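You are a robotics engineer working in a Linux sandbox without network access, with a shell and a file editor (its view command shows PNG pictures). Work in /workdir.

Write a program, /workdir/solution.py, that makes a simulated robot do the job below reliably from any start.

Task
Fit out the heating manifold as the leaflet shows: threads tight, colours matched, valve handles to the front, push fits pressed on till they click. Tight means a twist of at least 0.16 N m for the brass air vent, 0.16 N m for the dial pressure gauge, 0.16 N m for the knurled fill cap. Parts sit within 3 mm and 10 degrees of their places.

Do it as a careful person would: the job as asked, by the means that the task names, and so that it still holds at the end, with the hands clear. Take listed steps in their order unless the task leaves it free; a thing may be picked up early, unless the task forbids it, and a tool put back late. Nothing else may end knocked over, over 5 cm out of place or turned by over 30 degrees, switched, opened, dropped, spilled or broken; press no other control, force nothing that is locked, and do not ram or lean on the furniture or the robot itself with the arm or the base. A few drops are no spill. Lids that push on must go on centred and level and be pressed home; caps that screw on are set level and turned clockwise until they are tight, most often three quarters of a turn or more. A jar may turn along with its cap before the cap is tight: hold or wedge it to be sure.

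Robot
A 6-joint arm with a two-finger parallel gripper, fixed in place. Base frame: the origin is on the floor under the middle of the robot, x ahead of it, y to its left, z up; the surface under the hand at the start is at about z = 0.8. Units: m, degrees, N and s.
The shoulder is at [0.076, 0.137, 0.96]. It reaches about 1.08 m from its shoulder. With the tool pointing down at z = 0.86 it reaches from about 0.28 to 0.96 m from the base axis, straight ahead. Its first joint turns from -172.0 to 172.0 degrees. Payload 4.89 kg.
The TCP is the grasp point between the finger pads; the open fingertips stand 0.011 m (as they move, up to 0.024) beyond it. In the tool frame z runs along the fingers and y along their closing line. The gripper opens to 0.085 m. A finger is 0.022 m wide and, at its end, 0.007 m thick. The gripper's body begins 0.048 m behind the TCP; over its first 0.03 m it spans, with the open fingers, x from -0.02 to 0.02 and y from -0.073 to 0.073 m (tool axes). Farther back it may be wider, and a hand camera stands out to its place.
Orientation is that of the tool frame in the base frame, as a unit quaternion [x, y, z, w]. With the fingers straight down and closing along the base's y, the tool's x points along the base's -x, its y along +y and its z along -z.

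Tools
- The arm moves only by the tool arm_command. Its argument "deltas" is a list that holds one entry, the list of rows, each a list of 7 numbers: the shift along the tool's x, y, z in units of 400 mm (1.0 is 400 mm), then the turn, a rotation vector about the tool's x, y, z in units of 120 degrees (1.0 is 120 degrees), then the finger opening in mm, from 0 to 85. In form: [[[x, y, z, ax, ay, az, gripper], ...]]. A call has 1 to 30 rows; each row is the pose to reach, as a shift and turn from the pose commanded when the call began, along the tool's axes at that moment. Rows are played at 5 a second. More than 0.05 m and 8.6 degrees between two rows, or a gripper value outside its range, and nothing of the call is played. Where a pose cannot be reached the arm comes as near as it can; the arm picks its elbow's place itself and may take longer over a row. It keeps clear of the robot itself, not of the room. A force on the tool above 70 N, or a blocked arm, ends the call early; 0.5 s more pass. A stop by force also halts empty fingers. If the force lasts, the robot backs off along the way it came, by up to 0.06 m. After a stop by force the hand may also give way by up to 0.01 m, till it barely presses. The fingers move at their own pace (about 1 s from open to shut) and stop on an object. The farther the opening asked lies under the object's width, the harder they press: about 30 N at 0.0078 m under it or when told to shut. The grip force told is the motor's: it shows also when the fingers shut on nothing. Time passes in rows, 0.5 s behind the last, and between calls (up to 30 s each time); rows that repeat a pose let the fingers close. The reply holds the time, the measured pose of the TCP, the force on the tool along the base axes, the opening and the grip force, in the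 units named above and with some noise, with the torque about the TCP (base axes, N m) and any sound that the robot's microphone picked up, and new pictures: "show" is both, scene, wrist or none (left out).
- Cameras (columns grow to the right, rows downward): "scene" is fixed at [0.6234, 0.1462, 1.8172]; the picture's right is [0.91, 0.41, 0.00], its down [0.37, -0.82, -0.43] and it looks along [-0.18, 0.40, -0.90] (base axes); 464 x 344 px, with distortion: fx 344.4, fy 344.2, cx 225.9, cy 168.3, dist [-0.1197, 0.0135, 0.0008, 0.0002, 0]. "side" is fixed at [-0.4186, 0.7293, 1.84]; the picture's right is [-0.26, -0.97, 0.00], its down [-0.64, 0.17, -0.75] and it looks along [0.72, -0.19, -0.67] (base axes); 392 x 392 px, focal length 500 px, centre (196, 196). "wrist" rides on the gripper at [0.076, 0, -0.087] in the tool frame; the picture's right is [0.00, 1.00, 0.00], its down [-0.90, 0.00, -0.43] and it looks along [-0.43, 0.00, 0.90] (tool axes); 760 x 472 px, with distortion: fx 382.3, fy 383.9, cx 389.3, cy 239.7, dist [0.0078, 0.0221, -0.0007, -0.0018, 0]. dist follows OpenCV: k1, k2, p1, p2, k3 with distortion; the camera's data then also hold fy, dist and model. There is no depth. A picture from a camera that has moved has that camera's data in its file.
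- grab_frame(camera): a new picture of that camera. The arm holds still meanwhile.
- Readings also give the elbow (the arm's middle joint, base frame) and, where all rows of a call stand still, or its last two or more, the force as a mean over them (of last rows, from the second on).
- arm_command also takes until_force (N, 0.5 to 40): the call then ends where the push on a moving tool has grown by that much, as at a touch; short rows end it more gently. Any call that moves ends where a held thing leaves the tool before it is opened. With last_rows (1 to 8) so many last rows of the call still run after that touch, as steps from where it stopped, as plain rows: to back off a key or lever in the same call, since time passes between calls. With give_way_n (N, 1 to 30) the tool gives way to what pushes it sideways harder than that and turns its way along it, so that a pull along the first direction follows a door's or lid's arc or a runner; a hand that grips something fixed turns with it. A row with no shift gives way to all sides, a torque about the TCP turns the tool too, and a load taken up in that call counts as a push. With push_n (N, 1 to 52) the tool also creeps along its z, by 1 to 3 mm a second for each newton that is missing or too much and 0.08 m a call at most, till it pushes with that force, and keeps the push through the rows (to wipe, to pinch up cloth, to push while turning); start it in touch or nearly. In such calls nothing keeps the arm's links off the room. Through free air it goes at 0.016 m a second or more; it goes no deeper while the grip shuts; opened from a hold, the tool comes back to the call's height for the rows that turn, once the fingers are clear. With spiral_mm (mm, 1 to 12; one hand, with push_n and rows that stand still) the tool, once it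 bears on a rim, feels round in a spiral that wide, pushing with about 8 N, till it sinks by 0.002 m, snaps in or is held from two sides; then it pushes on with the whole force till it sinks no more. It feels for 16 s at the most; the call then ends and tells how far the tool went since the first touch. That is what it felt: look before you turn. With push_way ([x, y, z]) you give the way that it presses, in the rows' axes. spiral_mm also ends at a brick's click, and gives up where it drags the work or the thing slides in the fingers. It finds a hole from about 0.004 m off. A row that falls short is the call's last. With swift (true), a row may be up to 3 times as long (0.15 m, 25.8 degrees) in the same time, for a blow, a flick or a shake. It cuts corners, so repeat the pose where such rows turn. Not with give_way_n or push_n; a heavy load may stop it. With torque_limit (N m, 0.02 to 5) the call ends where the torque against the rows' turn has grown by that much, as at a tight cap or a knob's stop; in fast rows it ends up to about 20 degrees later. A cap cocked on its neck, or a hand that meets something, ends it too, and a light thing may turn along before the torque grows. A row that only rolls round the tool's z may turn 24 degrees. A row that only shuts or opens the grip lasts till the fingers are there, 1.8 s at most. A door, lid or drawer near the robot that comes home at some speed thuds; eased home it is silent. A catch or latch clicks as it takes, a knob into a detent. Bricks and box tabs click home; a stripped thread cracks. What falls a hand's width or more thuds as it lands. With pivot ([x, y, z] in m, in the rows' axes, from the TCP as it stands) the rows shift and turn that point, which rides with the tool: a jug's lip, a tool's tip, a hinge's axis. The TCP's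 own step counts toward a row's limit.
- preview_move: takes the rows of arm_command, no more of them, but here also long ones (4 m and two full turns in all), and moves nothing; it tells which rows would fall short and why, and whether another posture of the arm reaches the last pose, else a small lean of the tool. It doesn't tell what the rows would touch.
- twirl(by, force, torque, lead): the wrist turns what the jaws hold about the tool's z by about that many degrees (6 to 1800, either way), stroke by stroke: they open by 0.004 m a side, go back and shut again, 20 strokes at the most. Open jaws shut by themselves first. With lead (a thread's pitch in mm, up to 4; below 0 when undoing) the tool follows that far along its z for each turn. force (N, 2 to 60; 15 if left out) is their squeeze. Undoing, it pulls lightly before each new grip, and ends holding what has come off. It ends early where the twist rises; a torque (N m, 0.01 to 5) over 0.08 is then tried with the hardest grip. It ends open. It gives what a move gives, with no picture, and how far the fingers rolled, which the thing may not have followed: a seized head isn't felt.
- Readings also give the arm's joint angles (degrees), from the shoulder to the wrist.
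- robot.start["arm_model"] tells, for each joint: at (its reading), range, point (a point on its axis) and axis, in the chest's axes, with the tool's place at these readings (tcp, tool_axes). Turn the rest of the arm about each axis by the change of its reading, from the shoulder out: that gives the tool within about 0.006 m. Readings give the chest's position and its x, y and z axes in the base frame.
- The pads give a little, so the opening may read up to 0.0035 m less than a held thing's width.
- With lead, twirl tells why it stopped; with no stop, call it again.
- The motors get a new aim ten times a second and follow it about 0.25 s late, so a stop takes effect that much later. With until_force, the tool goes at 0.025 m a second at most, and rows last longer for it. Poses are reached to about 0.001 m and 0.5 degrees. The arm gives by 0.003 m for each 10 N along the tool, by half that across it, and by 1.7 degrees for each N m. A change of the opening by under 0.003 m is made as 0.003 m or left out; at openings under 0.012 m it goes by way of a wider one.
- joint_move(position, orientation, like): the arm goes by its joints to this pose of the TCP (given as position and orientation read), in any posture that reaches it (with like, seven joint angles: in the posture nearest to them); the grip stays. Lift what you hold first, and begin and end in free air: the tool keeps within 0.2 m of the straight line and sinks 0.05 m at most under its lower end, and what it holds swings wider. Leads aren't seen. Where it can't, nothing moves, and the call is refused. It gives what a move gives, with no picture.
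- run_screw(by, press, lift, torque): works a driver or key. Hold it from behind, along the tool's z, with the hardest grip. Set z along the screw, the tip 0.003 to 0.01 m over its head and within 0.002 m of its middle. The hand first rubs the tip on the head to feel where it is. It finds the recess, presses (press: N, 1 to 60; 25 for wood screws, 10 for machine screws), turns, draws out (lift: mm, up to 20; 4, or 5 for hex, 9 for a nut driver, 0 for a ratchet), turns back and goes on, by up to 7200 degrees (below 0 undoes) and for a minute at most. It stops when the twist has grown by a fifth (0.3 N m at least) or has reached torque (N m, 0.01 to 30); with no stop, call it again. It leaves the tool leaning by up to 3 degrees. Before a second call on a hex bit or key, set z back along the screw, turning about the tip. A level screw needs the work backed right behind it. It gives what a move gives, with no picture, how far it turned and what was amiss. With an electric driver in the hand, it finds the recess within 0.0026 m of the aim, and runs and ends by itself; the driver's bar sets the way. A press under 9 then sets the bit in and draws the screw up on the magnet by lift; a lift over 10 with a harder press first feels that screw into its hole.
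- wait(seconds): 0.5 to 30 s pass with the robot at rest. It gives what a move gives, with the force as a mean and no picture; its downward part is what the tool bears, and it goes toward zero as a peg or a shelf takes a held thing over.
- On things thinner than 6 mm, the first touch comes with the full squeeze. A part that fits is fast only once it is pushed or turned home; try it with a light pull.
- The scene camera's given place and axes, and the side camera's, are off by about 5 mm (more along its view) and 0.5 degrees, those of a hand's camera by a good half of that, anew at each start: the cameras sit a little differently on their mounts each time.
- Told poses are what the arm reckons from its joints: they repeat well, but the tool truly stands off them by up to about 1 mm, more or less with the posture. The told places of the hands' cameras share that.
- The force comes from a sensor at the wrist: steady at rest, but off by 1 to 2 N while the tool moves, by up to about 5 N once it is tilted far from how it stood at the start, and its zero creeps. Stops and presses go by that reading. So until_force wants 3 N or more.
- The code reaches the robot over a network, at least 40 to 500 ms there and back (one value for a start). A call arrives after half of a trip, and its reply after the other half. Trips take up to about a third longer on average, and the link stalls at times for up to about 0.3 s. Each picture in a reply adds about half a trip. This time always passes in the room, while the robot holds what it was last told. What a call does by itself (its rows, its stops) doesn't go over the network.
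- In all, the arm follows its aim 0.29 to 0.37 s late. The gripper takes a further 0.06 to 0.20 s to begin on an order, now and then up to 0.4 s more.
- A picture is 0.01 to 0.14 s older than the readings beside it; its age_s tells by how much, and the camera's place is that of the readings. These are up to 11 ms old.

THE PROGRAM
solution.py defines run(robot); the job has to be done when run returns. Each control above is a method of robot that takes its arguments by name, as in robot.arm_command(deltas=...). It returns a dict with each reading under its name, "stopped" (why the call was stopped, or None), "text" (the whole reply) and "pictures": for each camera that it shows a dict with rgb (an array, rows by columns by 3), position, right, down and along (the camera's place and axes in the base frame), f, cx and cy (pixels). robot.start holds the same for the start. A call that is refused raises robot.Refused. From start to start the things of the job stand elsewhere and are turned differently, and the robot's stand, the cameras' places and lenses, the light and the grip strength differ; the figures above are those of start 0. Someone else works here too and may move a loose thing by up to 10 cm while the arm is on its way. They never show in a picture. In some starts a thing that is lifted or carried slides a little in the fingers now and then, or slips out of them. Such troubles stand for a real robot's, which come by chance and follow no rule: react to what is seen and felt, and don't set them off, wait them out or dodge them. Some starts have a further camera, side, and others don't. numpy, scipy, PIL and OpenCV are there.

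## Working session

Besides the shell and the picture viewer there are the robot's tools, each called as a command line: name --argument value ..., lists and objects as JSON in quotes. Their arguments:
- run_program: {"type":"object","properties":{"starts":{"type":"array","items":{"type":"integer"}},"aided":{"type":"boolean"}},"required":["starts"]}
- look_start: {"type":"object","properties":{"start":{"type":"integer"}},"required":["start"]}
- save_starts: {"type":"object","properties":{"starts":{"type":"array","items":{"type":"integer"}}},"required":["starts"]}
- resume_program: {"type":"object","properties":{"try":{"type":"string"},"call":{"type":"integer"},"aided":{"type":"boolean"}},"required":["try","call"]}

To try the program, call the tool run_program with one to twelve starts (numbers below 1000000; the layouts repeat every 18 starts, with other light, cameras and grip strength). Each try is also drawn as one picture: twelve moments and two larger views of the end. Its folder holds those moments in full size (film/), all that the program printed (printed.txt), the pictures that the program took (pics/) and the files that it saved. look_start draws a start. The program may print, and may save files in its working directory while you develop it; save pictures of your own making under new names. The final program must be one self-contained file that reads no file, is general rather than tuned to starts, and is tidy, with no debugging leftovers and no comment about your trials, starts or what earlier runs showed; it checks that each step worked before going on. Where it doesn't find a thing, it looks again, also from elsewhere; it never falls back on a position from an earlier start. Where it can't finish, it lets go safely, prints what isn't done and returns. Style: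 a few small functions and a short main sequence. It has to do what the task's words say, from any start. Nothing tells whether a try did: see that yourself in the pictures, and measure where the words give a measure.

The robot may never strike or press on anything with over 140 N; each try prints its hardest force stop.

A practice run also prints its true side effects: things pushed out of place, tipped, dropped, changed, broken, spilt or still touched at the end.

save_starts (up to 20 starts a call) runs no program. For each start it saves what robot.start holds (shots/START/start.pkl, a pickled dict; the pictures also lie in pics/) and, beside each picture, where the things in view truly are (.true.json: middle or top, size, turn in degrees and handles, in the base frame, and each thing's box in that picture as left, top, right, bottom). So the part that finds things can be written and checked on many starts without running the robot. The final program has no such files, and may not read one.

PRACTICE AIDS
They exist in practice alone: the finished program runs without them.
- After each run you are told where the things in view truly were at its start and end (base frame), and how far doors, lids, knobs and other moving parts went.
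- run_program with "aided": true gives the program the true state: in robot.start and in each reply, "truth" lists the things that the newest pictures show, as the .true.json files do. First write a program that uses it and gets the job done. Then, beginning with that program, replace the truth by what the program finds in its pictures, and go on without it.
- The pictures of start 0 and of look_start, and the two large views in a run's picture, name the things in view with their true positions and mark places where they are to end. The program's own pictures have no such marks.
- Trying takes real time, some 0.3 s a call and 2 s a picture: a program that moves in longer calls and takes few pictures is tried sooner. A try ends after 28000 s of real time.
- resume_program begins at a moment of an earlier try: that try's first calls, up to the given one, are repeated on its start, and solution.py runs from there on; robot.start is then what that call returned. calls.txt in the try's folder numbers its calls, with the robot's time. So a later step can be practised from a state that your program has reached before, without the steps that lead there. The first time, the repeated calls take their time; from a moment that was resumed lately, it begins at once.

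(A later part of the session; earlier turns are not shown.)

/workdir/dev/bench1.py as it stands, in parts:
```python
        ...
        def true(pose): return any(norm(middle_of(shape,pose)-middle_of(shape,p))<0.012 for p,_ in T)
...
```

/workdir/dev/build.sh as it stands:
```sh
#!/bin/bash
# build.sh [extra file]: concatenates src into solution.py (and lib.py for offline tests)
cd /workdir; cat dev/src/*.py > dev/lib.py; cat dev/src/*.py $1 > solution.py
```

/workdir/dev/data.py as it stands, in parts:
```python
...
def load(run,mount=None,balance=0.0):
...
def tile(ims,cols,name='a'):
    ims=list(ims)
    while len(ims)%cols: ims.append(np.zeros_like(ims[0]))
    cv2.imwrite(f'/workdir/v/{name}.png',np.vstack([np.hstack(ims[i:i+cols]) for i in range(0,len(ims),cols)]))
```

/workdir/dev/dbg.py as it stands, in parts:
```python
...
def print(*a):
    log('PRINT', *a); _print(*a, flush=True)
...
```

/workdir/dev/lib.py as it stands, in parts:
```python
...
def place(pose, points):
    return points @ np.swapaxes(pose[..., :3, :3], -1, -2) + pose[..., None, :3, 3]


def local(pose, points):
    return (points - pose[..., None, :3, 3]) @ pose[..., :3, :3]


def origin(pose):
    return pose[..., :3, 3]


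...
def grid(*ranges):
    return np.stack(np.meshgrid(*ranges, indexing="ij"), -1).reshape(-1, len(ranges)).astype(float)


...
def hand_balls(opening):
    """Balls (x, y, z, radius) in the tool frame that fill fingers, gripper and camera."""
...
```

```bash
cd /workdir; python3 - <<'E'
import json,glob
for s in (12,13,3,0):
    f=sorted(glob.glob(f'shots/{s}/pics/*scene*.true.json'))+sorted(glob.glob(f'shots/{s}/*scene*.true.json'))
    d=json.load(open(f[0]))
    print(s,f[0])
    for t in (d if isinstance(d,list) else d.get('things',d)):
        if 'valve' in str(t): print('  ',t)
E
```

```text
12 shots/12/pics/000_scene.true.json
   {'name': 'red push fit valve', 'centre': [0.443, 0.672, 0.839], 'size': [0.026, 0.038, 0.06], 'yaw': -45.0, 'tilt': 0, 'foot_top_z': [0.809, 0.869], 'box': [172, 96, 184, 113]}
   {'name': 'blue push fit valve', 'centre': [0.466, 0.738, 0.82], 'size': [0.026, 0.038, 0.06], 'yaw': 163.0, 'tilt': 90, 'foot_top_z': [0.803, 0.837], 'box': [178, 79, 192, 100]}
   {'name': 'yellow push fit valve', 'centre': [0.394, 0.623, 0.839], 'size': [0.026, 0.038, 0.06], 'yaw': -45.0, 'tilt': 0, 'foot_top_z': [0.809, 0.869], 'box': [157, 112, 169, 128]}
13 shots/13/pics/000_scene.true.json
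   {'name': 'red push fit valve', 'centre': [0.373, 0.743, 0.839], 'size': [0.026, 0.038, 0.06], 'yaw': -45.0, 'tilt': 0, 'foot_top_z': [0.809, 0.869], 'box': [130, 150, 143, 166]}
   {'name': 'blue push fit valve', 'centre': [0.422, 0.793, 0.839], 'size': [0.026, 0.038, 0.06], 'yaw': -45.0, 'tilt': 0, 'foot_top_z': [0.809, 0.869], 'box': [123, 129, 138, 145]}
   {'name': 'yellow push fit valve', 'centre': [0.356, 0.693, 0.822], 'size': [0.026, 0.038, 0.06], 'yaw': 143.0, 'tilt': 90, 'foot_top_z': [0.808, 0.835], 'box': [141, 161, 159, 182]}
3 shots/3/pics/000_scene.true.json
   {'name': 'red push fit valve', 'centre': [0.321, 0.693, 0.822], 'size': [0.026, 0.038, 0.06], 'yaw': 22.0, 'tilt': 90, 'foot_top_z': [0.808, 0.836], 'box': [298, 240, 322, 265]}
   {'name': 'blue push fit valve', 'centre': [0.386, 0.757, 0.839], 'size': [0.026, 0.038, 0.06], 'yaw': -45.0, 'tilt': 0, 'foot_top_z': [0.809, 0.869], 'box': [287, 280, 303, 297]}
   {'name': 'yellow push fit valve', 'centre': [0.288, 0.658, 0.839], 'size': [0.026, 0.038, 0.06], 'yaw': -45.0, 'tilt': 0, 'foot_top_z': [0.809, 0.869], 'box': [308, 229, 324, 245]}
0 shots/0/pics/000_scene.true.json
   {'name': 'red push fit valve', 'centre': [0.408, 0.779, 0.839], 'size': [0.026, 0.038, 0.06], 'yaw': -45.0, 'tilt': 0, 'foot_top_z': [0.809, 0.869], 'box': [237, 109, 249, 125]}
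   {'name': 'blue push fit valve', 'centre': [0.457, 0.828, 0.839], 'size': [0.026, 0.038, 0.06], 'yaw': -45.0, 'tilt': 0, 'foot_top_z': [0.809, 0.869], 'box': [256, 103, 268, 119]}
   {'name': 'yellow push fit valve', 'centre': [0.358, 0.729, 0.839], 'size': [0.026, 0.038, 0.06], 'yaw': -45.0, 'tilt': 0, 'foot_top_z': [0.809, 0.869], 'box': [218, 115, 230, 132]}
```

```bash
cd /workdir; sed -n 1,75p runs/014_start9/log.txt | cut -c1-200
```

```text
   0.0 #0 find_manifold  cpu 0
  37.0 #14 survey  cpu 7
  94.7       search air vent [(1.18, [-438, -29]), (0.53, [46, -119]), (0.41, [-261, -76])]
  94.7       search pressure gauge [(1.11, [-67, -135]), (0.36, [-433, 138]), (0.13, [127, -43])]
  94.7       search fill cap [(1.81, [49, -112]), (0.43, [107, 33]), (0.4, [144, 31])]
  94.7       search red valve [(1.14, [-260, 0]), (0.42, [252, 48]), (0.37, [-288, 173])]
  94.7       search blue valve [(1.36, [-261, 70]), (0.46, [253, -74]), (0.42, [-526, -96])]
  94.7       search yellow valve [(1.01, [-261, -70]), (0.49, [255, -2]), (0.38, [-449, -4])]
  94.7       search red tail [(1.5, [255, 54]), (0.9, [255, -53]), (0.55, [-260, -26])]
  94.7       search blue tail [(1.46, [255, -53]), (0.45, [-258, 43]), (0.29, [-531, -112])]
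  94.7       search yellow tail [(1.45, [256, 1]), (0.51, [-260, -96]), (0.3, [-283, 171])]
  94.7       search cap on the red tail [(1.97, [285, -234]), (1.91, [138, -214]), (1.68, [214, -191]), (1.25, [196, 146]), (1.04, [-198, 153])]
  94.7       air vent mid [-438.8  -29.4   -4.2] axis [0.61, 0.79, 0.03] | off truth [-0.6  1.8 -4.3] tilt 88/90 yaw 98.0
  94.7       pressure gauge mid [ -67.5 -135.8   15. ] axis [0.01, -0.03, 1.0] | off truth [ 0.5  1.  -0.2] tilt 2/0 yaw -86.0
  94.7       fill cap mid [  49.7 -112.1    3.4] axis [-0.01, -0.04, 1.0] | off truth [0.4 0.2 2.2] tilt 2/0 yaw -40.0
  94.7       red valve mid [-261.    -0.3   22.6] axis [-0.0, -0.01, 1.0] | off truth [ 1.2  1.  -0.6] tilt 1/0 yaw -45.0
  94.7       blue valve mid [-261.2   70.3   22.3] axis [-0.0, -0.0, 1.0] | off truth [ 2.   1.6 -0.9] tilt 0/0 yaw -45.0
  94.7       yellow valve mid [-261.   -70.9   21.7] axis [0.0, 0.01, 1.0] | off truth [ 2.   0.5 -1.4] tilt 0/0 yaw -45.0
  94.7       red tail mid [255.8  54.9  38.3] axis [0.03, 0.04, 1.0] | off truth [ 1.4 -1.   0.1] tilt 3/0 yaw -45.0
  94.7       blue tail mid [255.9 -53.9  39.1] axis [-0.0, 0.02, 1.0] | off truth [1.1 0.5 1. ] tilt 1/0 yaw -45.0
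  94.7       yellow tail mid [256.3   1.6  38.3] axis [-0.02, 0.02, 1.0] | off truth [1.7 0.8 0.2] tilt 2/0 yaw -45.0
  94.7       cap on the red tail mid [ 285.3 -235.    -0.2] axis [-0.0, -0.02, 1.0] | off truth [-0.5 -0.4  2.7] tilt 1/0 yaw -161.0
  94.7       cap on the blue tail mid [ 138.  -214.1   -1.4] axis [0.01, 0.06, 1.0] | off truth [ 0.7 -0.2  1.4] tilt 3/0 yaw -171.0
  94.7       cap on the yellow tail mid [ 214.4 -191.8   -2.3] axis [0.05, -1.0, -0.08] | off truth [0.1 1.4 1.6] tilt 95/88 yaw 137.0
  94.7 #47 inspect air vent cpu 105
 138.1       settle 2 10 1.02
 138.1       settle 2 6 1.03
 138.1       settle 2 1 1.03
 160.8       settle 5 10 1.00
 160.8       settle 5 6 1.00
 160.8       settle 5 1 1.00
 160.8       mid [-438.   -31.7    0.2] axis [0.61, 0.79, -0.01] | off truth [ 0.2 -0.4  0.1] tilt 90/90 yaw 98.0
 160.8 #58 plan air vent cpu 109
 160.8       lean 90 tip at [ 0.7  2.8 49. ] to_port False tool axis at goal [-0.17, -0.23, -0.96]
 160.8 #58 pick air vent cpu 127
 189.3       settle 1 1 1.18
 189.3       settle 6 1 1.01
 193.9     #62 {'until_force': 4} tcp [-423.9  -22.9   20.1] roll 70 force=[0.3, -0.8, 0.6] gripper=0.0408
 198.0       width 31.6 grip 36
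 198.0 #64 lay_down air vent cpu 128
 237.9     #65 {'until_force': 8} foot [ 176.1 -157.4   37.5] roll -70 force=[-0.1, -0.5, -1.1] gripper=0.0316
 237.9 #65 check_hold air vent cpu 129
 239.1       change [ 0.1 -0.6 -0.3  0.2 -0.1  0. ] width 31.6
 239.1       before mid [ 149.6 -136.9   37.6] axis [-0.79, 0.61, -0.0] | off truth [-0.8 -0.2  0.5] tilt 90/90 yaw -172.0
 239.1       after  mid [ 150.1 -136.8   38.2] axis [-0.79, 0.61, 0.0] | off truth [-0.4 -0.1  1. ] tilt 90/90 yaw -172.0
 243.6     #67 {'until_force': 4} foot [ 177.2 -155.3   10.4] roll -70 stopped=row 17: F force=[0.1, 0.5, 0.4] gripper=0.0316
 243.6 #67 let_go air vent cpu 129
 247.1 #69 inspect air vent cpu 129
 260.6       settle 2 10 1.40
 260.6       settle 2 6 1.38
 260.6       settle 2 1 1.38
 278.4       settle 5 10 1.29
 278.4       settle 5 6 1.30
 278.4       settle 5 1 1.31
 278.4       mid [ 152.3 -133.2    9.5] axis [-0.8, 0.6, -0.0] | off truth [ 1.2 -0.   0.4] tilt 90/90 yaw -172.0
 278.4 #80 plan air vent cpu 132
 278.4       lean 45 tip at [-1.3 -5.  27.8] to_port True tool axis at goal [-0.0, 0.71, -0.71]
 278.4 #80 pick air vent cpu 134
 292.2       settle 1 1 1.50
 292.2       settle 6 1 1.30
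 296.6     #84 {'until_force': 4} tcp [ 142.8 -126.3   21.1] roll -41 force=[-0.3, 1.7, 1.0] gripper=0.0404
 300.7       width 31.6 grip 38
 300.7 #86 set_in air vent cpu 134
 306.1 #87 check_hold air vent cpu 134
 307.4       change [-0.5 -1.3  0.3 -0.9  0.6 -0. ] width 31.6
 307.4       before mid [-145.5   -0.4  125. ] axis [0.0, 0.0, 1.0] | off truth [ 0.1 -1.2 -0.1] tilt 0/1 yaw 129.0
 307.4       after  mid [-145.5    0.4  125.3] axis [-0.01, -0.02, 1.0] | off truth [ 0.1 -0.5  0.1] tilt 1/1 yaw 129.0
 311.7     #90 {'until_force': 5} foot [-145.6   -1.    58.3] roll 13 stopped=row 8: F force=[0.9, 0.2, 2.5] gripper=0.0316
 311.7 #90 let_go air vent cpu 134
 315.0 #92 screw_tight air vent cpu 134
 322.5     #94 {'until_force': 4} tcp [-144.5    1.   121. ] roll -62 force=[0.9, 0.0, 0.8] gripper=0.0408
 367.6     #95 {'twirl': 1} tcp [-145.5   -0.7  119.1] roll 118 force=[0.3, 0.0, 0.5] gripper=0.0476 fingers=720.0 strokes=5
 430.8     #96 {'twirl': 1} tcp [-145.6   -1.   118.2] roll 53 stopped=the twist at the wrist rose to the torque asked for force=[0.2, 0.3, 0.4] gripper=0.0476 fingers=664.0 strokes=6
 432.6 #97 verify air vent cpu 135
 444.6       settle 2 2 1.46
```

View /workdir/runs/014_start9/film.png

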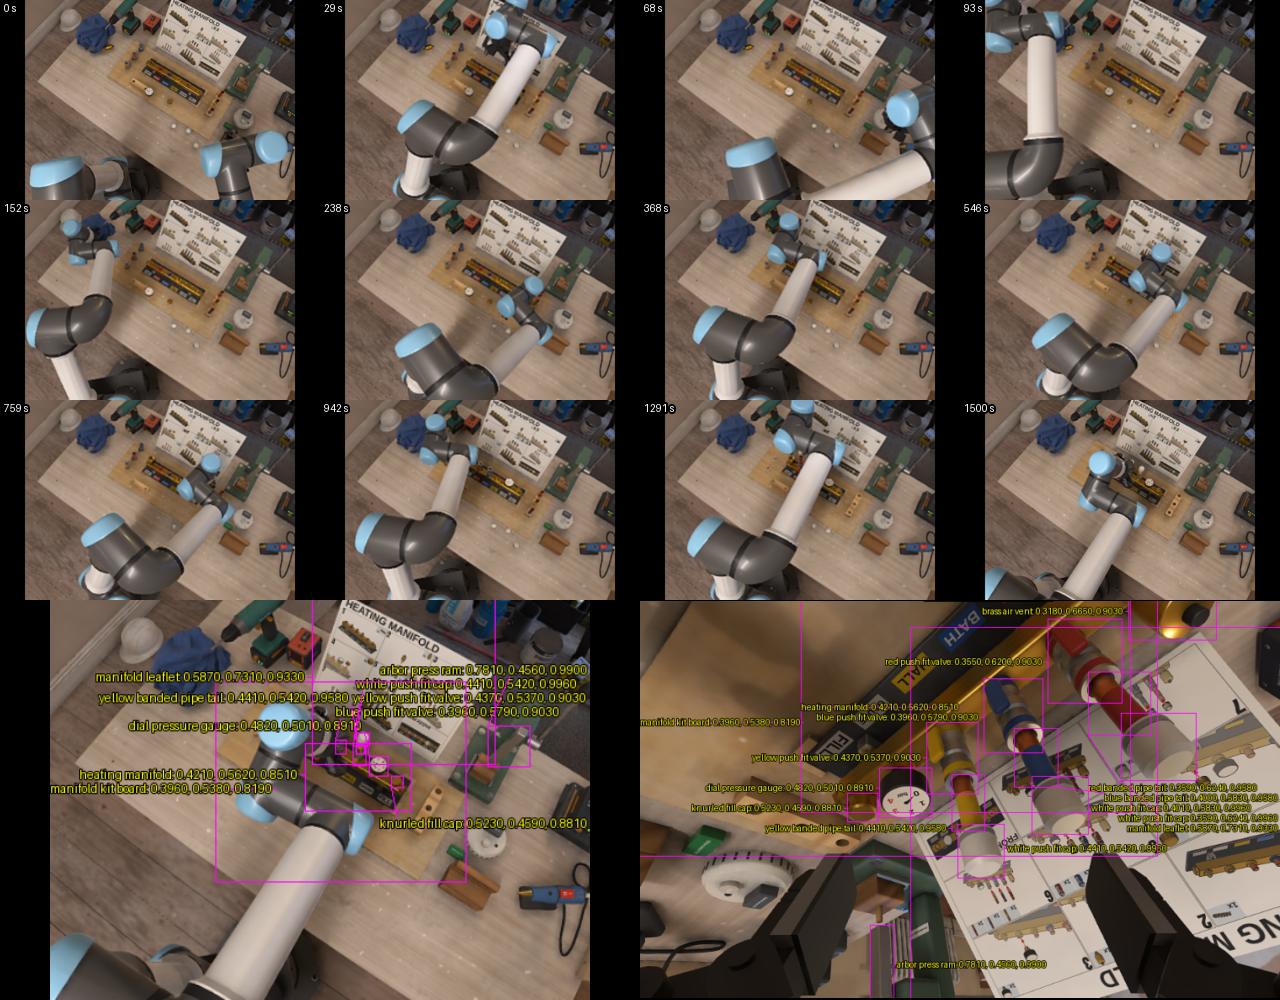

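```bash
cd /workdir; cat dev/data.py; cat dev/t7.py; cat dev/t9.py; python3 - <<'E'
import pickle
M=pickle.load(open('runs/014_start9/meta.pkl','rb'))
names=set()
for m in M:
    for t in m['truth'] or []: names.add(t['name'])
print(names)
for m in M[:45]:
    for t in m['truth'] or []:
        if 'drill' in t['name'] or 'chuck' in t['name']: print(round(m['time']),m['tag'],{k:v for k,v in t.items() if k!='box'})
E
```

```text
from lib import *
import pickle,json,glob,os,time
def load(run,mount=None,balance=0.0):
    d='/workdir/runs/'+run
    meta=pickle.load(open(d+'/meta.pkl','rb'))
    F=sorted(glob.glob(d+'/pics/*_wrist.png'),key=lambda f:int(os.path.basename(f).split('_')[0]))[1:]
    out=[]
    for m,f in zip(meta,F):
        p=json.load(open(f[:-4]+'.json')); assert abs(np.array(p['position'])-m['pos']).max()<1e-3,(f,)
        p['rgb']=cv2.imread(f)[...,::-1].copy()
        v=View(p,m.get('mount',mount) if mount is None else mount,m.get('balance',balance) if mount is None else balance,m['tool'],m['opening']); v.tag=m['tag'].replace('find_manifold','cal'); v.file=f; v.meta=m; v.raw=p['rgb']; out.append(v)
    return out
RUNS=['007_start14']+['008_start%d'%i for i in (3,5,7,9,10,12,13,22)]+['012_start%d'%i for i in (36,38,39,28,34,31,32,42,41,53)]
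def things(run): return pickle.load(open(f'/workdir/runs/{run}/things.pkl','rb'))
def calibrated(run):
    bench,mount=pickle.load(open(f'/workdir/runs/{run}/cal.pkl','rb'))
    V=load(run,mount); b=board_tone([v for v in V if v.tag=='cal'],bench)
    for v in V: v.tones-=b
    return V,bench
def yaw(T): return np.degrees(np.arctan2(T[1,0],T[0,0]))
np.set_printoptions(precision=3,suppress=True,linewidth=200)
def overlay(v,pts,centre=None,half=(110,110),sc=2,gain=1.0,col=(0,255,0)):
    im=cv2.resize(np.uint8(np.clip(v.raw[...,::-1]*gain,0,255)),None,fx=sc,fy=sc,interpolation=cv2.INTER_CUBIC)
    for q in v.project(pts): cv2.circle(im,tuple(int(x) for x in ((q+0.5)*sc-0.5)*16),9,col,-1,16,4)
    c=(v.project(centre)+0.5)*sc
    return cv2.getRectSubPix(im,(int(2*half[0]*sc),int(2*half[1]*sc)),(round(c[0])-0.5,round(c[1])-0.5))[::-1,::-1].copy()
def tile(ims,cols,name='a'):
    ims=list(ims)
    while len(ims)%cols: ims.append(np.zeros_like(ims[0]))
    cv2.imwrite(f'/workdir/v/{name}.png',np.vstack([np.hstack(ims[i:i+cols]) for i in range(0,len(ims),cols)]))
# when did things move without being touched? from the truth in meta.pkl
import pickle,sys,numpy as np
for run in sys.argv[1:]:
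    M=pickle.load(open(f'/workdir/runs/{run}/meta.pkl','rb')); last={}
    print(run)
    for i,m in enumerate(M):
        for t in m['truth'] or []:
            if 'centre' not in t: continue
            k=t['name']; c=np.array(t['centre'])
            L=last.setdefault(k,[])
            if not any(np.linalg.norm(c-x)<0.008 for x in L):
                if L: print('  ',i,'t=%.0f'%m['time'],m['tag'],'|',m['part'],'|',k,c,'tilt',t.get('tilt'),'tcp',np.round(m['tool'][:3,3],3))
                L.append(c)
from data import *
import sys
def crops(run,tag,part,half=70,sc=3):
    V=[v for v in load(run) if v.tag==tag and v.meta['part']==part]; ims=[]
    for v in V:
        t=[t for t in v.meta['truth'] if part.split()[0] in t['name'] and part.split()[-1] in t['name']][0]
        ims.append(overlay(v,np.zeros((0,3)),np.array(t['centre']),(half,half),sc,gain=min(2.0,110/v.raw.mean()))); print(t['yaw'],t['tilt'],end='; ')
    return ims
if __name__=='__main__':
    ims=crops('014_start4','inspect','yellow valve',65,2)[:2]+crops('014_start4','pick','yellow valve',65,2)[:1]+crops('014_start4','verify','yellow valve',65,2)[:2]
    ims+=crops('014_start12','inspect','blue valve',65,2)[:5]+crops('014_start13','inspect','yellow valve',65,2)[:5]+crops('014_start3','inspect','red valve',65,2)[:5]
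    tile(ims,5)
{'drill driver chuck', 'arbor press ram', 'white push fit cap', 'drill driver direction switch', 'manifold kit board', 'fluted dowel', 'drill driver battery release button', 'laser level switch', 'glue gun switch', 'brass air vent', 'heating manifold', 'smoke detector', 'green block battery', 'drill driver trigger', 'blue push fit valve', 'oak moulding', 'knurled fill cap', 'blue crew t-shirt', 'manifold leaflet', 'red push fit valve', 'red banded pipe tail', 'yellow banded pipe tail', 'grey block battery', 'dial pressure gauge', 'arbor press lever', 'blue banded pipe tail', 'yellow push fit valve', 'dowel joint block', 'smoke detector test button', 'drill driver'}
11 find_manifold {'name': 'drill driver chuck', 'centre': [0.16, 0.882, 1.007], 'moves': 'turns', 'axis': [0.71, 0.71, 0.0], 'pivot': [0.191, 0.912, 1.007], 'now': -0.0, 'shut_open': [0.0, 360.0]}
33 find_manifold {'name': 'drill driver chuck', 'centre': [0.16, 0.882, 1.007], 'moves': 'turns', 'axis': [0.71, 0.71, 0.0], 'pivot': [0.191, 0.912, 1.007], 'now': -0.0, 'shut_open': [0.0, 360.0]}
37 find_manifold {'name': 'drill driver chuck', 'centre': [0.16, 0.882, 1.007], 'moves': 'turns', 'axis': [0.71, 0.71, 0.0], 'pivot': [0.191, 0.912, 1.007], 'now': -0.0, 'shut_open': [0.0, 360.0]}
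46 survey {'name': 'drill driver chuck', 'centre': [0.16, 0.882, 1.007], 'moves': 'turns', 'axis': [0.71, 0.71, 0.0], 'pivot': [0.191, 0.912, 1.007], 'now': -0.0, 'shut_open': [0.0, 360.0]}
46 survey {'name': 'drill driver', 'centre': [0.236, 0.958, 0.944], 'size': [0.066, 0.174, 0.182], 'yaw': 135.0, 'tilt': 180, 'foot_top_z': [0.852, 1.035]}
46 survey {'name': 'drill driver battery release button', 'centre': [0.209, 0.93, 0.838], 'handles': [[0.205, 0.927, 0.838]], 'moves': 'slides', 'axis': [0.71, 0.71, 0.0], 'now': -0.0, 'shut_open': [0.0, 0.004]}
50 survey {'name': 'drill driver chuck', 'centre': [0.16, 0.882, 1.007], 'moves': 'turns', 'axis': [0.71, 0.71, 0.0], 'pivot': [0.191, 0.912, 1.007], 'now': -0.0, 'shut_open': [0.0, 360.0]}
50 survey {'name': 'drill driver', 'centre': [0.236, 0.958, 0.944], 'size': [0.066, 0.174, 0.182], 'yaw': 135.0, 'tilt': 180, 'foot_top_z': [0.852, 1.035]}
50 survey {'name': 'drill driver battery release button', 'centre': [0.209, 0.93, 0.838], 'handles': [[0.205, 0.927, 0.838]], 'moves': 'slides', 'axis': [0.71, 0.71, 0.0], 'now': -0.0, 'shut_open': [0.0, 0.004]}
53 survey {'name': 'drill driver chuck', 'centre': [0.16, 0.882, 1.007], 'moves': 'turns', 'axis': [0.71, 0.71, 0.0], 'pivot': [0.191, 0.912, 1.007], 'now': -0.0, 'shut_open': [0.0, 360.0]}
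53 survey {'name': 'drill driver', 'centre': [0.236, 0.958, 0.944], 'size': [0.066, 0.174, 0.182], 'yaw': 135.0, 'tilt': 180, 'foot_top_z': [0.852, 1.035]}
56 survey {'name': 'drill driver chuck', 'centre': [0.16, 0.882, 1.007], 'moves': 'turns', 'axis': [0.71, 0.71, 0.0], 'pivot': [0.191, 0.912, 1.007], 'now': -0.0, 'shut_open': [0.0, 360.0]}
85 survey {'name': 'drill driver chuck', 'centre': [0.16, 0.882, 1.007], 'moves': 'turns', 'axis': [0.71, 0.71, 0.0], 'pivot': [0.191, 0.912, 1.007], 'now': -0.0, 'shut_open': [0.0, 360.0]}
88 survey {'name': 'drill driver chuck', 'centre': [0.16, 0.882, 1.007], 'moves': 'turns', 'axis': [0.71, 0.71, 0.0], 'pivot': [0.191, 0.912, 1.007], 'now': -0.0, 'shut_open': [0.0, 360.0]}
88 survey {'name': 'drill driver trigger', 'centre': [0.227, 0.949, 0.959], 'handles': [[0.222, 0.944, 0.959]], 'moves': 'slides', 'axis': [0.71, 0.71, 0.0], 'now': -0.0, 'shut_open': [0.0, 0.008]}
92 survey {'name': 'drill driver chuck', 'centre': [0.16, 0.882, 1.007], 'moves': 'turns', 'axis': [0.71, 0.71, 0.0], 'pivot': [0.191, 0.912, 1.007], 'now': -0.0, 'shut_open': [0.0, 360.0]}
92 survey {'name': 'drill driver trigger', 'centre': [0.227, 0.949, 0.959], 'handles': [[0.222, 0.944, 0.959]], 'moves': 'slides', 'axis': [0.71, 0.71, 0.0], 'now': -0.0, 'shut_open': [0.0, 0.008]}
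92 survey {'name': 'drill driver direction switch', 'centre': [0.251, 0.967, 0.974], 'moves': 'slides', 'axis': [-0.71, 0.71, 0.0], 'now': 0.0, 'shut_open': [0.0, 0.008]}
92 survey {'name': 'drill driver', 'centre': [0.236, 0.958, 0.944], 'size': [0.066, 0.174, 0.182], 'yaw': 135.0, 'tilt': 180, 'foot_top_z': [0.852, 1.035]}
95 survey {'name': 'drill driver chuck', 'centre': [0.16, 0.882, 1.007], 'moves': 'turns', 'axis': [0.71, 0.71, 0.0], 'pivot': [0.191, 0.912, 1.007], 'now': -0.0, 'shut_open': [0.0, 360.0]}
95 survey {'name': 'drill driver', 'centre': [0.236, 0.958, 0.944], 'size': [0.066, 0.174, 0.182], 'yaw': 135.0, 'tilt': 180, 'foot_top_z': [0.852, 1.035]}
95 survey {'name': 'drill driver battery release button', 'centre': [0.209, 0.93, 0.838], 'handles': [[0.205, 0.927, 0.838]], 'moves': 'slides', 'axis': [0.71, 0.71, 0.0], 'now': -0.0, 'shut_open': [0.0, 0.004]}
132 inspect {'name': 'drill driver chuck', 'centre': [0.162, 0.884, 0.998], 'moves': 'turns', 'axis': [0.72, 0.69, 0.11], 'pivot': [0.192, 0.913, 1.003], 'now': 1.9, 'shut_open': [0.0, 360.0]}
132 inspect {'name': 'drill driver battery release button', 'centre': [0.224, 0.944, 0.837], 'handles': [[0.221, 0.94, 0.837]], 'moves': 'slides', 'axis': [0.72, 0.69, 0.11], 'now': -0.0, 'shut_open': [0.0, 0.004]}
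132 inspect {'name': 'drill driver', 'centre': [0.244, 0.963, 0.947], 'size': [0.066, 0.174, 0.182], 'yaw': 134.0, 'tilt': 174, 'foot_top_z': [0.846, 1.047]}
138 inspect {'name': 'drill driver chuck', 'centre': [0.147, 0.895, 0.998], 'moves': 'turns', 'axis': [0.83, 0.55, 0.11], 'pivot': [0.182, 0.918, 1.003], 'now': 14.7, 'shut_open': [0.0, 360.0]}
138 inspect {'name': 'drill driver battery release button', 'centre': [0.219, 0.942, 0.837], 'handles': [[0.215, 0.94, 0.837]], 'moves': 'slides', 'axis': [0.83, 0.55, 0.11], 'now': -0.0, 'shut_open': [0.0, 0.004]}
138 inspect {'name': 'drill driver', 'centre': [0.242, 0.957, 0.947], 'size': [0.066, 0.174, 0.182], 'yaw': 123.0, 'tilt': 174, 'foot_top_z': [0.847, 1.046]}
145 inspect {'name': 'drill driver chuck', 'centre': [0.167, 0.908, 1.007], 'moves': 'turns', 'axis': [0.84, 0.55, 0.0], 'pivot': [0.203, 0.932, 1.007], 'now': 16.5, 'shut_open': [0.0, 360.0]}
145 inspect {'name': 'drill driver battery release button', 'centre': [0.224, 0.946, 0.838], 'handles': [[0.221, 0.943, 0.838]], 'moves': 'slides', 'axis': [0.84, 0.55, 0.0], 'now': -0.0, 'shut_open': [0.0, 0.004]}
145 inspect {'name': 'drill driver', 'centre': [0.257, 0.968, 0.944], 'size': [0.066, 0.174, 0.182], 'yaw': 123.0, 'tilt': 180, 'foot_top_z': [0.852, 1.035]}
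152 inspect {'name': 'drill driver chuck', 'centre': [0.167, 0.908, 1.007], 'moves': 'turns', 'axis': [0.84, 0.55, 0.0], 'pivot': [0.203, 0.932, 1.007], 'now': 16.5, 'shut_open': [0.0, 360.0]}
152 inspect {'name': 'drill driver battery release button', 'centre': [0.224, 0.946, 0.838], 'handles': [[0.221, 0.943, 0.838]], 'moves': 'slides', 'axis': [0.84, 0.55, 0.0], 'now': -0.0, 'shut_open': [0.0, 0.004]}
152 inspect {'name': 'drill driver', 'centre': [0.257, 0.968, 0.944], 'size': [0.066, 0.174, 0.182], 'yaw': 123.0, 'tilt': 180, 'foot_top_z': [0.852, 1.035]}
161 inspect {'name': 'drill driver chuck', 'centre': [0.167, 0.908, 1.007], 'moves': 'turns', 'axis': [0.84, 0.55, 0.0], 'pivot': [0.203, 0.932, 1.007], 'now': 16.5, 'shut_open': [0.0, 360.0]}
161 inspect {'name': 'drill driver battery release button', 'centre': [0.224, 0.946, 0.838], 'handles': [[0.221, 0.943, 0.838]], 'moves': 'slides', 'axis': [0.84, 0.55, 0.0], 'now': -0.0, 'shut_open': [0.0, 0.004]}
161 inspect {'name': 'drill driver', 'centre': [0.257, 0.968, 0.944], 'size': [0.066, 0.174, 0.182], 'yaw': 123.0, 'tilt': 180, 'foot_top_z': [0.852, 1.035]}
189 pick {'name': 'drill driver chuck', 'centre': [0.167, 0.908, 1.007], 'moves': 'turns', 'axis': [0.84, 0.55, 0.0], 'pivot': [0.203, 0.932, 1.007], 'now': 16.5, 'shut_open': [0.0, 360.0]}
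189 pick {'name': 'drill driver battery release button', 'centre': [0.224, 0.946, 0.838], 'handles': [[0.221, 0.943, 0.838]], 'moves': 'slides', 'axis': [0.84, 0.55, 0.0], 'now': -0.0, 'shut_open': [0.0, 0.004]}
189 pick {'name': 'drill driver', 'centre': [0.257, 0.968, 0.944], 'size': [0.066, 0.174, 0.182], 'yaw': 123.0, 'tilt': 180, 'foot_top_z': [0.852, 1.035]}
307 check_hold {'name': 'drill driver chuck', 'centre': [0.171, 0.901, 1.007], 'moves': 'turns', 'axis': [0.8, 0.6, 0.0], 'pivot': [0.205, 0.926, 1.007], 'now': 28.1, 'shut_open': [0.0, 360.0]}
440 verify {'name': 'drill driver chuck', 'centre': [0.171, 0.901, 1.007], 'moves': 'turns', 'axis': [0.8, 0.6, 0.0], 'pivot': [0.205, 0.926, 1.007], 'now': 28.1, 'shut_open': [0.0, 360.0]}
445 verify {'name': 'drill driver chuck', 'centre': [0.171, 0.901, 1.007], 'moves': 'turns', 'axis': [0.8, 0.6, 0.0], 'pivot': [0.205, 0.926, 1.007], 'now': 28.1, 'shut_open': [0.0, 360.0]}
445 verify {'name': 'drill driver', 'centre': [0.258, 0.965, 0.944], 'size': [0.066, 0.174, 0.182], 'yaw': 127.0, 'tilt': 180, 'foot_top_z': [0.852, 1.035]}
448 inspect {'name': 'drill driver chuck', 'centre': [0.171, 0.901, 1.007], 'moves': 'turns', 'axis': [0.8, 0.6, 0.0], 'pivot': [0.205, 0.926, 1.007], 'now': 28.1, 'shut_open': [0.0, 360.0]}
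454 inspect {'name': 'drill driver chuck', 'centre': [0.171, 0.901, 1.007], 'moves': 'turns', 'axis': [0.8, 0.6, 0.0], 'pivot': [0.205, 0.926, 1.007], 'now': 28.1, 'shut_open': [0.0, 360.0]}
464 pick {'name': 'drill driver chuck', 'centre': [0.171, 0.901, 1.007], 'moves': 'turns', 'axis': [0.8, 0.6, 0.0], 'pivot': [0.205, 0.926, 1.007], 'now': 28.1, 'shut_open': [0.0, 360.0]}
```

```bash
cd /workdir; sed -n 44,68p runs/014_start9/calls.txt | cut -c1-260; cat runs/014_start9/printed.txt | tail -20
```

```text
44 90.4 s arm_command
45 91.6 s arm_command
46 93.5 s arm_command
47 94.7 s arm_command
48 127.6 s arm_command
49 131.1 s arm_command
50 132.4 s arm_command
51 136.9 s arm_command
52 138.1 s arm_command
53 144.1 s arm_command
54 145.4 s arm_command
55 151.2 s arm_command
56 152.5 s arm_command
57 159.5 s arm_command
58 160.8 s arm_command
59 183.1 s arm_command
60 188.1 s arm_command
61 189.3 s arm_command
62 193.9 s arm_command
63 195.8 s arm_command
64 198.0 s arm_command
65 237.9 s arm_command
66 239.1 s arm_command
67 243.6 s arm_command
68 245.3 s arm_command
The manifold is fitted out.
```

```bash
cd /workdir/dev; ./build.sh dev/dbg.py; cat > t12.py <<'E'
from data import *
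import matplotlib; matplotlib.use('Agg'); import matplotlib.pyplot as plt
run='014_start9'
bench,cl,parts=pickle.load(open(f'/workdir/runs/{run}/survey47.pkl','rb'))
M=pickle.load(open(f'/workdir/runs/{run}/meta.pkl','rb'))
L=local(bench,cl); s=(L[:,0]<-0.25)&(L[:,0]>-0.6)
fig,ax=plt.subplots(1,2,figsize=(14,7))
ax[0].scatter(L[s,0],L[s,1],c=L[s,2],s=2); ax[1].scatter(L[s&(abs(L[:,0]+0.41)<0.05),1],L[s&(abs(L[:,0]+0.41)<0.05),2],s=2)
ch=local(bench,np.array([[0.16,0.882,1.007],[0.191,0.912,1.007]])); print(ch)
ax[0].plot(ch[:,0],ch[:,1],'r-'); ax[1].plot(ch[:,1],ch[:,2],'r-')
for m,c in zip([m for m in M if m['tag']=='inspect'][:2],'gm'):
    b=hand_balls(0.085); P=local(bench,place(m['tool'],b[:,:3])); print(local(bench,origin(m['tool'])[None]))
    for p,r in zip(P,b[:,3]):
        ax[0].add_patch(plt.Circle(p[:2],r,fill=False,color=c,lw=.4)); ax[1].add_patch(plt.Circle(p[1:],r,fill=False,color=c,lw=.4))
for a in ax: a.set_aspect('equal'); a.grid()
plt.tight_layout(); plt.savefig('/workdir/v/a.png',dpi=80)
V=load(run); I=[v for v in V if v.tag=='survey']; I=[I[0],I[1],I[-1],I[-2]]+[v for v in V if v.tag=='inspect'][:2]
tile([cv2.resize(v.raw[::-1,::-1,::-1],None,fx=.7,fy=.7) for v in I],3,'b')
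E
OMP_NUM_THREADS=1 python3 t12.py
```

```text
Traceback (most recent call last):
  File "/workdir/dev/t12.py", line 2, in <module>
    import matplotlib; matplotlib.use('Agg'); import matplotlib.pyplot as plt
    ^^^^^^^^^^^^^^^^^
ModuleNotFoundError: No module named 'matplotlib'
```

```bash
cd /workdir/dev; cat >> data.py <<'E'
class Plot:
    """two orthographic panels (x-y and y-z or x-z) in the manifold's frame"""
    def __init__(s,c,half,px=600,pairs=((0,1),(1,2))):
        s.c,s.k,s.px,s.pairs=np.array(c),px/2/half,px,pairs; s.ims=[np.full((px,px,3),255,np.uint8) for _ in pairs]
        for im,(a,b) in zip(s.ims,pairs):
            for g in np.arange(-1,1,0.05):
                u=int(px/2+(g-s.c[a])*s.k); v=int(px/2-(g-s.c[b])*s.k)
                cv2.line(im,(u,0),(u,px),(225,225,225)); cv2.line(im,(0,v),(px,v),(225,225,225))
                cv2.putText(im,'%d'%round(g*1e3),(u,px-4),0,.35,(0,0,0)); cv2.putText(im,'%d'%round(g*1e3),(2,v),0,.35,(0,0,0))
    def add(s,P,col=None,R=None,panels=None):
        for k,(im,(a,b)) in enumerate(zip(s.ims,s.pairs)):
            if panels is not None and k not in panels: continue
            for i in np.argsort(P[:,2]):
                p=P[i]; c=col or cv2.applyColorMap(np.uint8([[np.clip((p[2]+.02)/.25,0,1)*255]]),cv2.COLORMAP_JET)[0,0].tolist()
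                cv2.circle(im,(int(s.px/2+(p[a]-s.c[a])*s.k),int(s.px/2-(p[b]-s.c[b])*s.k)),1 if R is None else int(R[i]*s.k),c,-1 if R is None else 1)
    def save(s,name='a'): tile(s.ims,len(s.ims),name)
E
cat > t12.py <<'E'
from data import *
run='014_start9'
bench,cl,parts=pickle.load(open(f'/workdir/runs/{run}/survey47.pkl','rb'))
M=pickle.load(open(f'/workdir/runs/{run}/meta.pkl','rb'))
L=local(bench,cl); P=Plot([-0.42,0.02,0.16],0.22)
P.add(L,panels=[0]); P.add(L[abs(L[:,0]+0.41)<0.04],panels=[1])
ch=local(bench,np.array([[0.16,0.882,1.007],[0.191,0.912,1.007]])); print(ch)
P.add(ch,(0,0,0),[.003,.003])
for m,c in zip([m for m in M if m['tag']=='inspect'][:2],[(0,160,0),(200,0,200)]):
    b=hand_balls(0.085); P.add(local(bench,place(m['tool'],b[:,:3])),c,b[:,3]); print(local(bench,origin(m['tool'])[None]))
P.save()
V=load(run); I=[v for v in V if v.tag=='survey']; I=[I[0],I[1],I[-1],I[-2]]+[v for v in V if v.tag=='inspect'][:2]
tile([cv2.resize(v.raw[::-1,::-1,::-1],None,fx=.7,fy=.7) for v in I],3,'b')
E
OMP_NUM_THREADS=1 python3 t12.py
```

```text
[[-0.411  0.04   0.191]
 [-0.41   0.083  0.191]]
[[-0.441 -0.042  0.094]]
[[-0.42  -0.05   0.087]]
```

View /workdir/v/a.png

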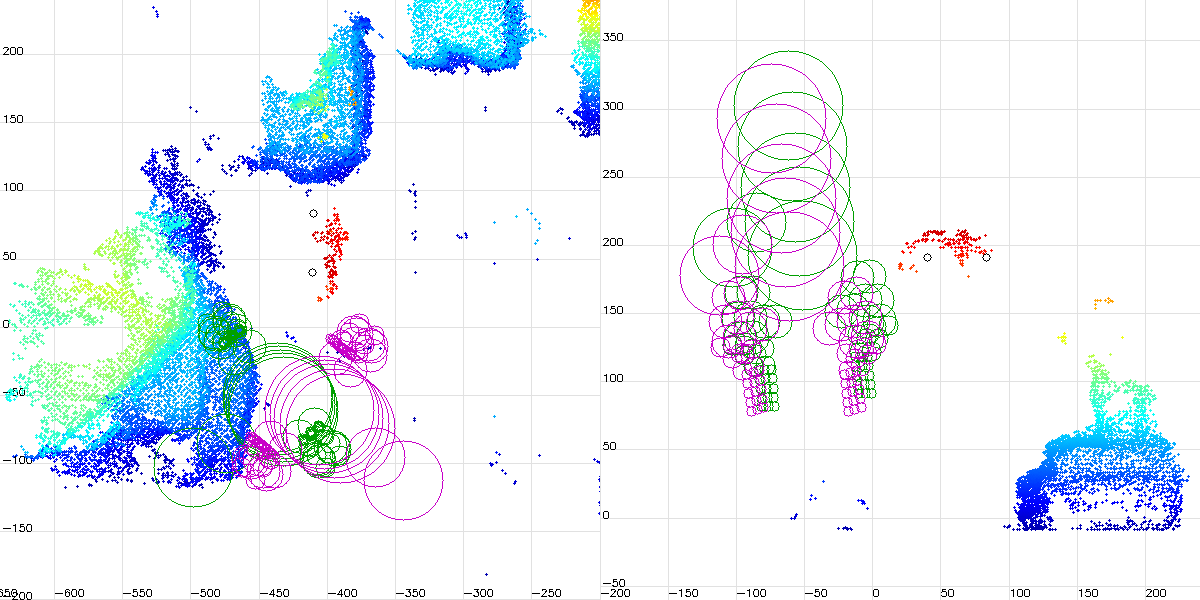

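View /workdir/v/b.png

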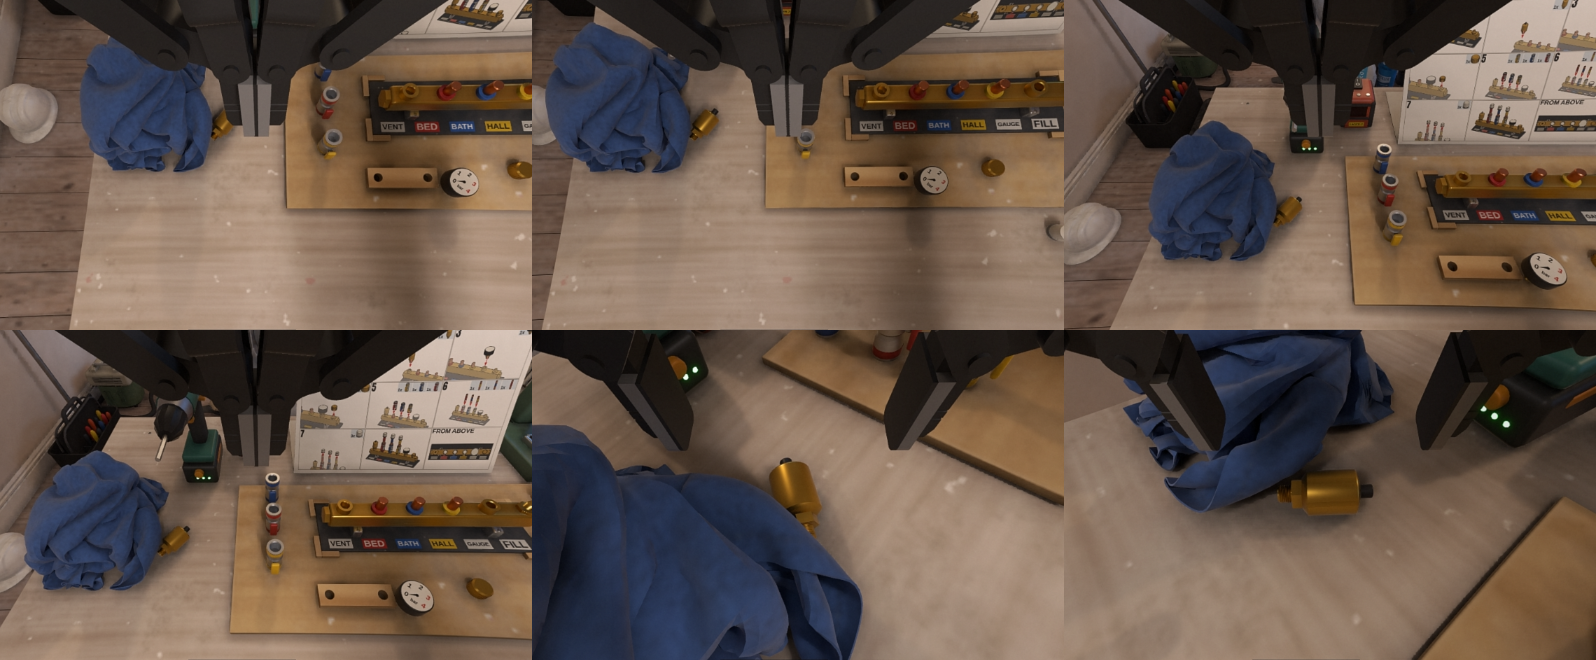

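```bash
cd /workdir/dev; cat > t13.py <<'E'
import json,glob,numpy as np
s2=2**.5; U=np.array([1,-1,0])/s2; V=np.array([1,1,0])/s2
for s in range(18):
    T={}
    for k in (s,s+18,s+36):
      for f in glob.glob(f'/workdir/shots/{k}/pics/*.true.json'):
        d=json.load(open(f))
        for t in (d if isinstance(d,list) else d['things']):
            T.setdefault(t['name']+(str(np.round(t['centre'],1)) if 'white push' in t['name'] else ''),t)
    if s==0: print(list(T))
    m=np.array(T['heating manifold']['centre']) if 'heating manifold' in T else np.array(T['red banded pipe tail']['centre'])+[-.219,.142,0]
    def L(c): c=np.array(c)-m; return '(%d,%d)'%(c@U*1e3,c@V*1e3)
    print(s,' '.join('%s%s'%(k.split()[-1][:6],L(t['centre'])) for k,t in T.items() if any(w in k for w in ('chuck','vent','ram','lever','gauge','fill'))), [L(t['centre']) for k,t in T.items() if 'white push' in k])
E
python3 t13.py
```

```text
['brass air vent', 'dial pressure gauge', 'knurled fill cap', 'red push fit valve', 'blue push fit valve', 'yellow push fit valve', 'red banded pipe tail', 'blue banded pipe tail', 'yellow banded pipe tail', 'white push fit cap[0.4 0.4 0.8]', 'white push fit cap[0.8 0.3 0.8]', 'white push fit cap[0.7 0.3 0.8]', 'drill driver chuck', 'oak moulding']
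0 vent(-325,35) gauge(-206,-101) cap(121,-130) chuck(-410,41) ['(36,-289)', '(323,-71)', '(275,-100)']
1 vent(-159,-173) gauge(62,-90) cap(72,-241) chuck(-409,41) ['(70,-299)', '(217,-168)', '(239,-231)']
2 vent(-209,-254) gauge(-145,-172) cap(58,-258) ['(62,-210)', '(220,-31)', '(303,-105)']
3 vent(-89,-310) gauge(-238,-207) cap(79,-105) chuck(-410,41) ram(329,179) ['(55,-218)', '(191,-125)', '(241,-156)']
4 vent(-317,75) gauge(-109,-163) cap(83,-137) chuck(-410,41) ['(57,-210)', '(214,-92)', '(354,-186)']
5 vent(-98,-126) gauge(-323,-114) cap(18,-154) ['(67,-207)', '(211,-82)', '(229,-201)']
6 vent(-230,-164) gauge(-139,-183) cap(98,-131) ['(67,-219)', '(207,-231)', '(347,-225)']
7 vent(-166,-79) gauge(-99,-125) cap(-46,-161) chuck(-409,41) ['(98,-118)', '(203,-121)', '(286,-174)']
8 vent(-214,-94) gauge(-322,-65) cap(153,-120) ram(329,179) ['(166,-168)', '(205,-89)', '(289,-106)']
9 vent(-438,-29) gauge(-68,-136) cap(48,-112) ram(329,179) ['(136,-214)', '(284,-235)']
10 vent(-198,-260) gauge(-361,54) cap(38,-236) ['(104,-202)', '(186,-98)', '(282,-154)']
11 vent(-222,-124) gauge(-67,-93) cap(155,-227) chuck(-410,41) ['(-1,-130)', '(197,-99)', '(253,-275)']
12 vent(-320,12) gauge(-64,-105) cap(94,-167) chuck(-410,42) ['(31,-219)', '(180,-82)', '(361,-133)']
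13 vent(-183,-91) gauge(-289,-113) cap(101,-221) ['(-48,-202)', '(212,-223)', '(241,-115)']
14 vent(-228,-132) gauge(-152,-200) cap(-47,-184) chuck(-410,42) ['(99,-153)', '(184,-94)', '(206,-193)']
15 vent(-322,-33) gauge(-67,-183) cap(41,-226) ['(16,-146)', '(207,-150)', '(278,-164)']
16 vent(-316,-60) gauge(-99,-125) cap(52,-134) chuck(-410,42) ['(41,-263)', '(181,-170)', '(316,-81)']
17 vent(-310,13) gauge(-140,-187) cap(30,-126) ['(49,-254)', '(177,-106)', '(239,-202)']
```

```bash
cd /workdir; grep -n PRINT runs/014_start5/log.txt | cut -c1-160; n=$(grep -n "PRINT fill" runs/014_start5/log.txt | head -1 | cut -d: -f1); sed -n "$((n-14)),$((n+8))p" runs/014_start5/log.txt | cut -c1-200;  n=$(grep -n "PRINT red valve" runs/014_start5/log.txt | head -1 | cut -d: -f1); sed -n "$((n-10)),$((n+14))p" runs/014_start5/log.txt | cut -c1-200; n=$(grep -n "PRINT yellow valve" runs/014_start5/log.txt | head -1 | cut -d: -f1); sed -n "$((n-12)),$((n+14))p" runs/014_start5/log.txt | cut -c1-200
```

```text
92: 478.4 PRINT fill cap: the arm was stopped on its way
174: 813.9 PRINT red valve: it has moved
185: 836.5 PRINT red valve: it has moved
196: 859.4 PRINT red valve: it has moved
207: 882.7 PRINT red valve: it has moved
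218: 905.6 PRINT red valve: it has moved
229: 928.7 PRINT red valve: it has moved
240: 951.4 PRINT red valve: it has moved
251: 974.2 PRINT red valve: it has moved
262: 997.2 PRINT red valve: it has moved
302:1097.7 PRINT yellow valve: the fingers met something on their way in
342:1198.6 PRINT blue tail: it slipped out of the fingers
471:1622.9 PRINT Not done: red valve, red tail, cap on the red tail
 453.8 #100 inspect fill cap cpu 122
 461.9       settle 2 10 1.66
 461.9       settle 2 6 1.66
 461.9       settle 2 1 1.67
 461.9       mid [  18.1 -154.2    2.7] axis [-0.0, -0.0, 1.0] | off truth [-0.2  0.4  1.5] tilt 0/0 yaw -157.0
 461.9 #104 plan fill cap cpu 123
 461.9       lean 0 tip at [0.  0.  2.6] to_port True tool axis at goal [0.0, -0.0, -1.0]
 461.9 #104 pick fill cap cpu 124
 468.9       settle 1 1 1.78
 468.9       settle 3 1 1.68
 472.9     #108 {'until_force': 4} tcp [  18.6 -153.9   21.1] roll -13 force=[-0.4, -0.2, -0.4] gripper=0.0356
 476.6       width 26.8 grip 27
 476.6 #110 set_in fill cap cpu 124
 478.4     #111 {} foot [  43.6 -111.6  139.3] roll -2 stopped=row 5: the held thing left the tool force=[-0.7, 0.0, -1.3] gripper=0.0168
 478.4 PRINT fill cap: the arm was stopped on its way
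 478.4 #111 free_hand fill cap cpu 124
 480.2 #112 let_go fill cap cpu 124
 483.6 #114 survey  cpu 124
 551.3       search fill cap [(1.59, [0, -154]), (0.42, [-152, 33]), (0.31, [144, 34])]
 551.3       search red valve [(1.03, [-261, 0])]
 551.3       search blue valve [(1.37, [-261, 69])]
 551.3       search yellow valve [(1.02, [-261, -69])]
 551.3       search red tail [(1.49, [255, 54])]
 795.5       VERIFY fill cap 1.32 [-0.1  0.2  0.   1.2 -0.4 -0. ]  off truth [-0.1  0.6 -0.2] tilt 1/0 yaw -23.0
 795.5 #218 inspect red valve cpu 154
 805.0       settle 2 10 1.18
 805.0       settle 2 5 1.25
 805.0       settle 2 1 1.24
 805.0       mid [-262.    -0.6   24.6] axis [-0.0, -0.0, 1.0] | off truth [-0.2  0.1  1.4] tilt 0/0 yaw -45.0
 805.0 #222 plan red valve cpu 155
 805.0       lean 45 tip at [-1.7  0.  24.3] to_port True tool axis at goal [-0.0, 0.71, -0.71]
 805.0 #222 pick red valve cpu 156
 813.9       settle 1 1 0.28
 813.9 PRINT red valve: it has moved
 813.9 #225 free_hand red valve cpu 157
 816.0 #226 inspect red valve cpu 157
 827.8       settle 2 10 1.25
 827.8       settle 2 5 1.25
 827.8       settle 2 1 1.26
 827.8       mid [-262.    -0.6   24.9] axis [-0.0, -0.0, 1.0] | off truth [-0.2  0.   1.7] tilt 0/0 yaw -45.0
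 827.8 #231 plan red valve cpu 158
 827.8       lean 45 tip at [-4.9  0.  21.1] to_port True tool axis at goal [-0.0, 0.71, -0.71]
 827.8 #231 pick red valve cpu 159
 836.5       settle 1 1 0.28
 836.5 PRINT red valve: it has moved
 836.5 #234 free_hand red valve cpu 159
 838.5 #235 inspect red valve cpu 159
 850.4       settle 2 10 1.25
1075.1       VERIFY blue valve 1.28 [-0.2  0.1  0.4  0.   0.5 -1.7]  off truth [0.2 1.1 0.7] tilt 1/0 yaw -46.0
1075.1 #326 inspect yellow valve cpu 182
1084.0       settle 2 10 1.15
1084.0       settle 2 5 1.15
1084.0       settle 2 1 1.16
1084.0       mid [-262.   -70.2   25. ] axis [-0.0, -0.0, 1.0] | off truth [-2.1  1.3  1.9] tilt 0/0 yaw -45.0
1084.0 #330 plan yellow valve cpu 183
1084.0       lean 0 tip at [ 0.   0.  19.1] to_port True tool axis at goal [0.0, -0.0, -1.0]
1084.0 #330 pick yellow valve cpu 184
1093.4       settle 1 1 1.05
1093.4       settle 3 1 1.09
1096.4     #334 {'until_force': 4} tcp [-262.   -70.5   63.2] roll 58 stopped=row 11: F force=[-0.5, -0.2, 1.2] gripper=0.0356
1097.7 PRINT yellow valve: the fingers met something on their way in
1097.7 #335 free_hand yellow valve cpu 184
1099.5 #336 inspect yellow valve cpu 184
1108.8       settle 2 10 1.13
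1108.8       settle 2 5 1.17
1108.8       settle 2 1 1.17
1108.8       mid [-262.1  -70.3   24.7] axis [-0.0, -0.0, 1.0] | off truth [-0.3  0.9  1.6] tilt 0/0 yaw -45.0
1108.8 #341 plan yellow valve cpu 185
1108.8       lean 0 tip at [ 0.   0.  47.6] to_port True tool axis at goal [0.0, -0.0, -1.0]
1108.8 #341 pick yellow valve cpu 186
1115.3       settle 1 1 1.20
1115.3       settle 3 1 1.12
1119.6     #345 {'until_force': 4} tcp [-261.8  -70.3   66. ] roll -65 force=[-0.3, -0.3, -0.4] gripper=0.0352
1123.3       width 26.0 grip 27
1123.3 #347 set_in yellow valve cpu 186
```

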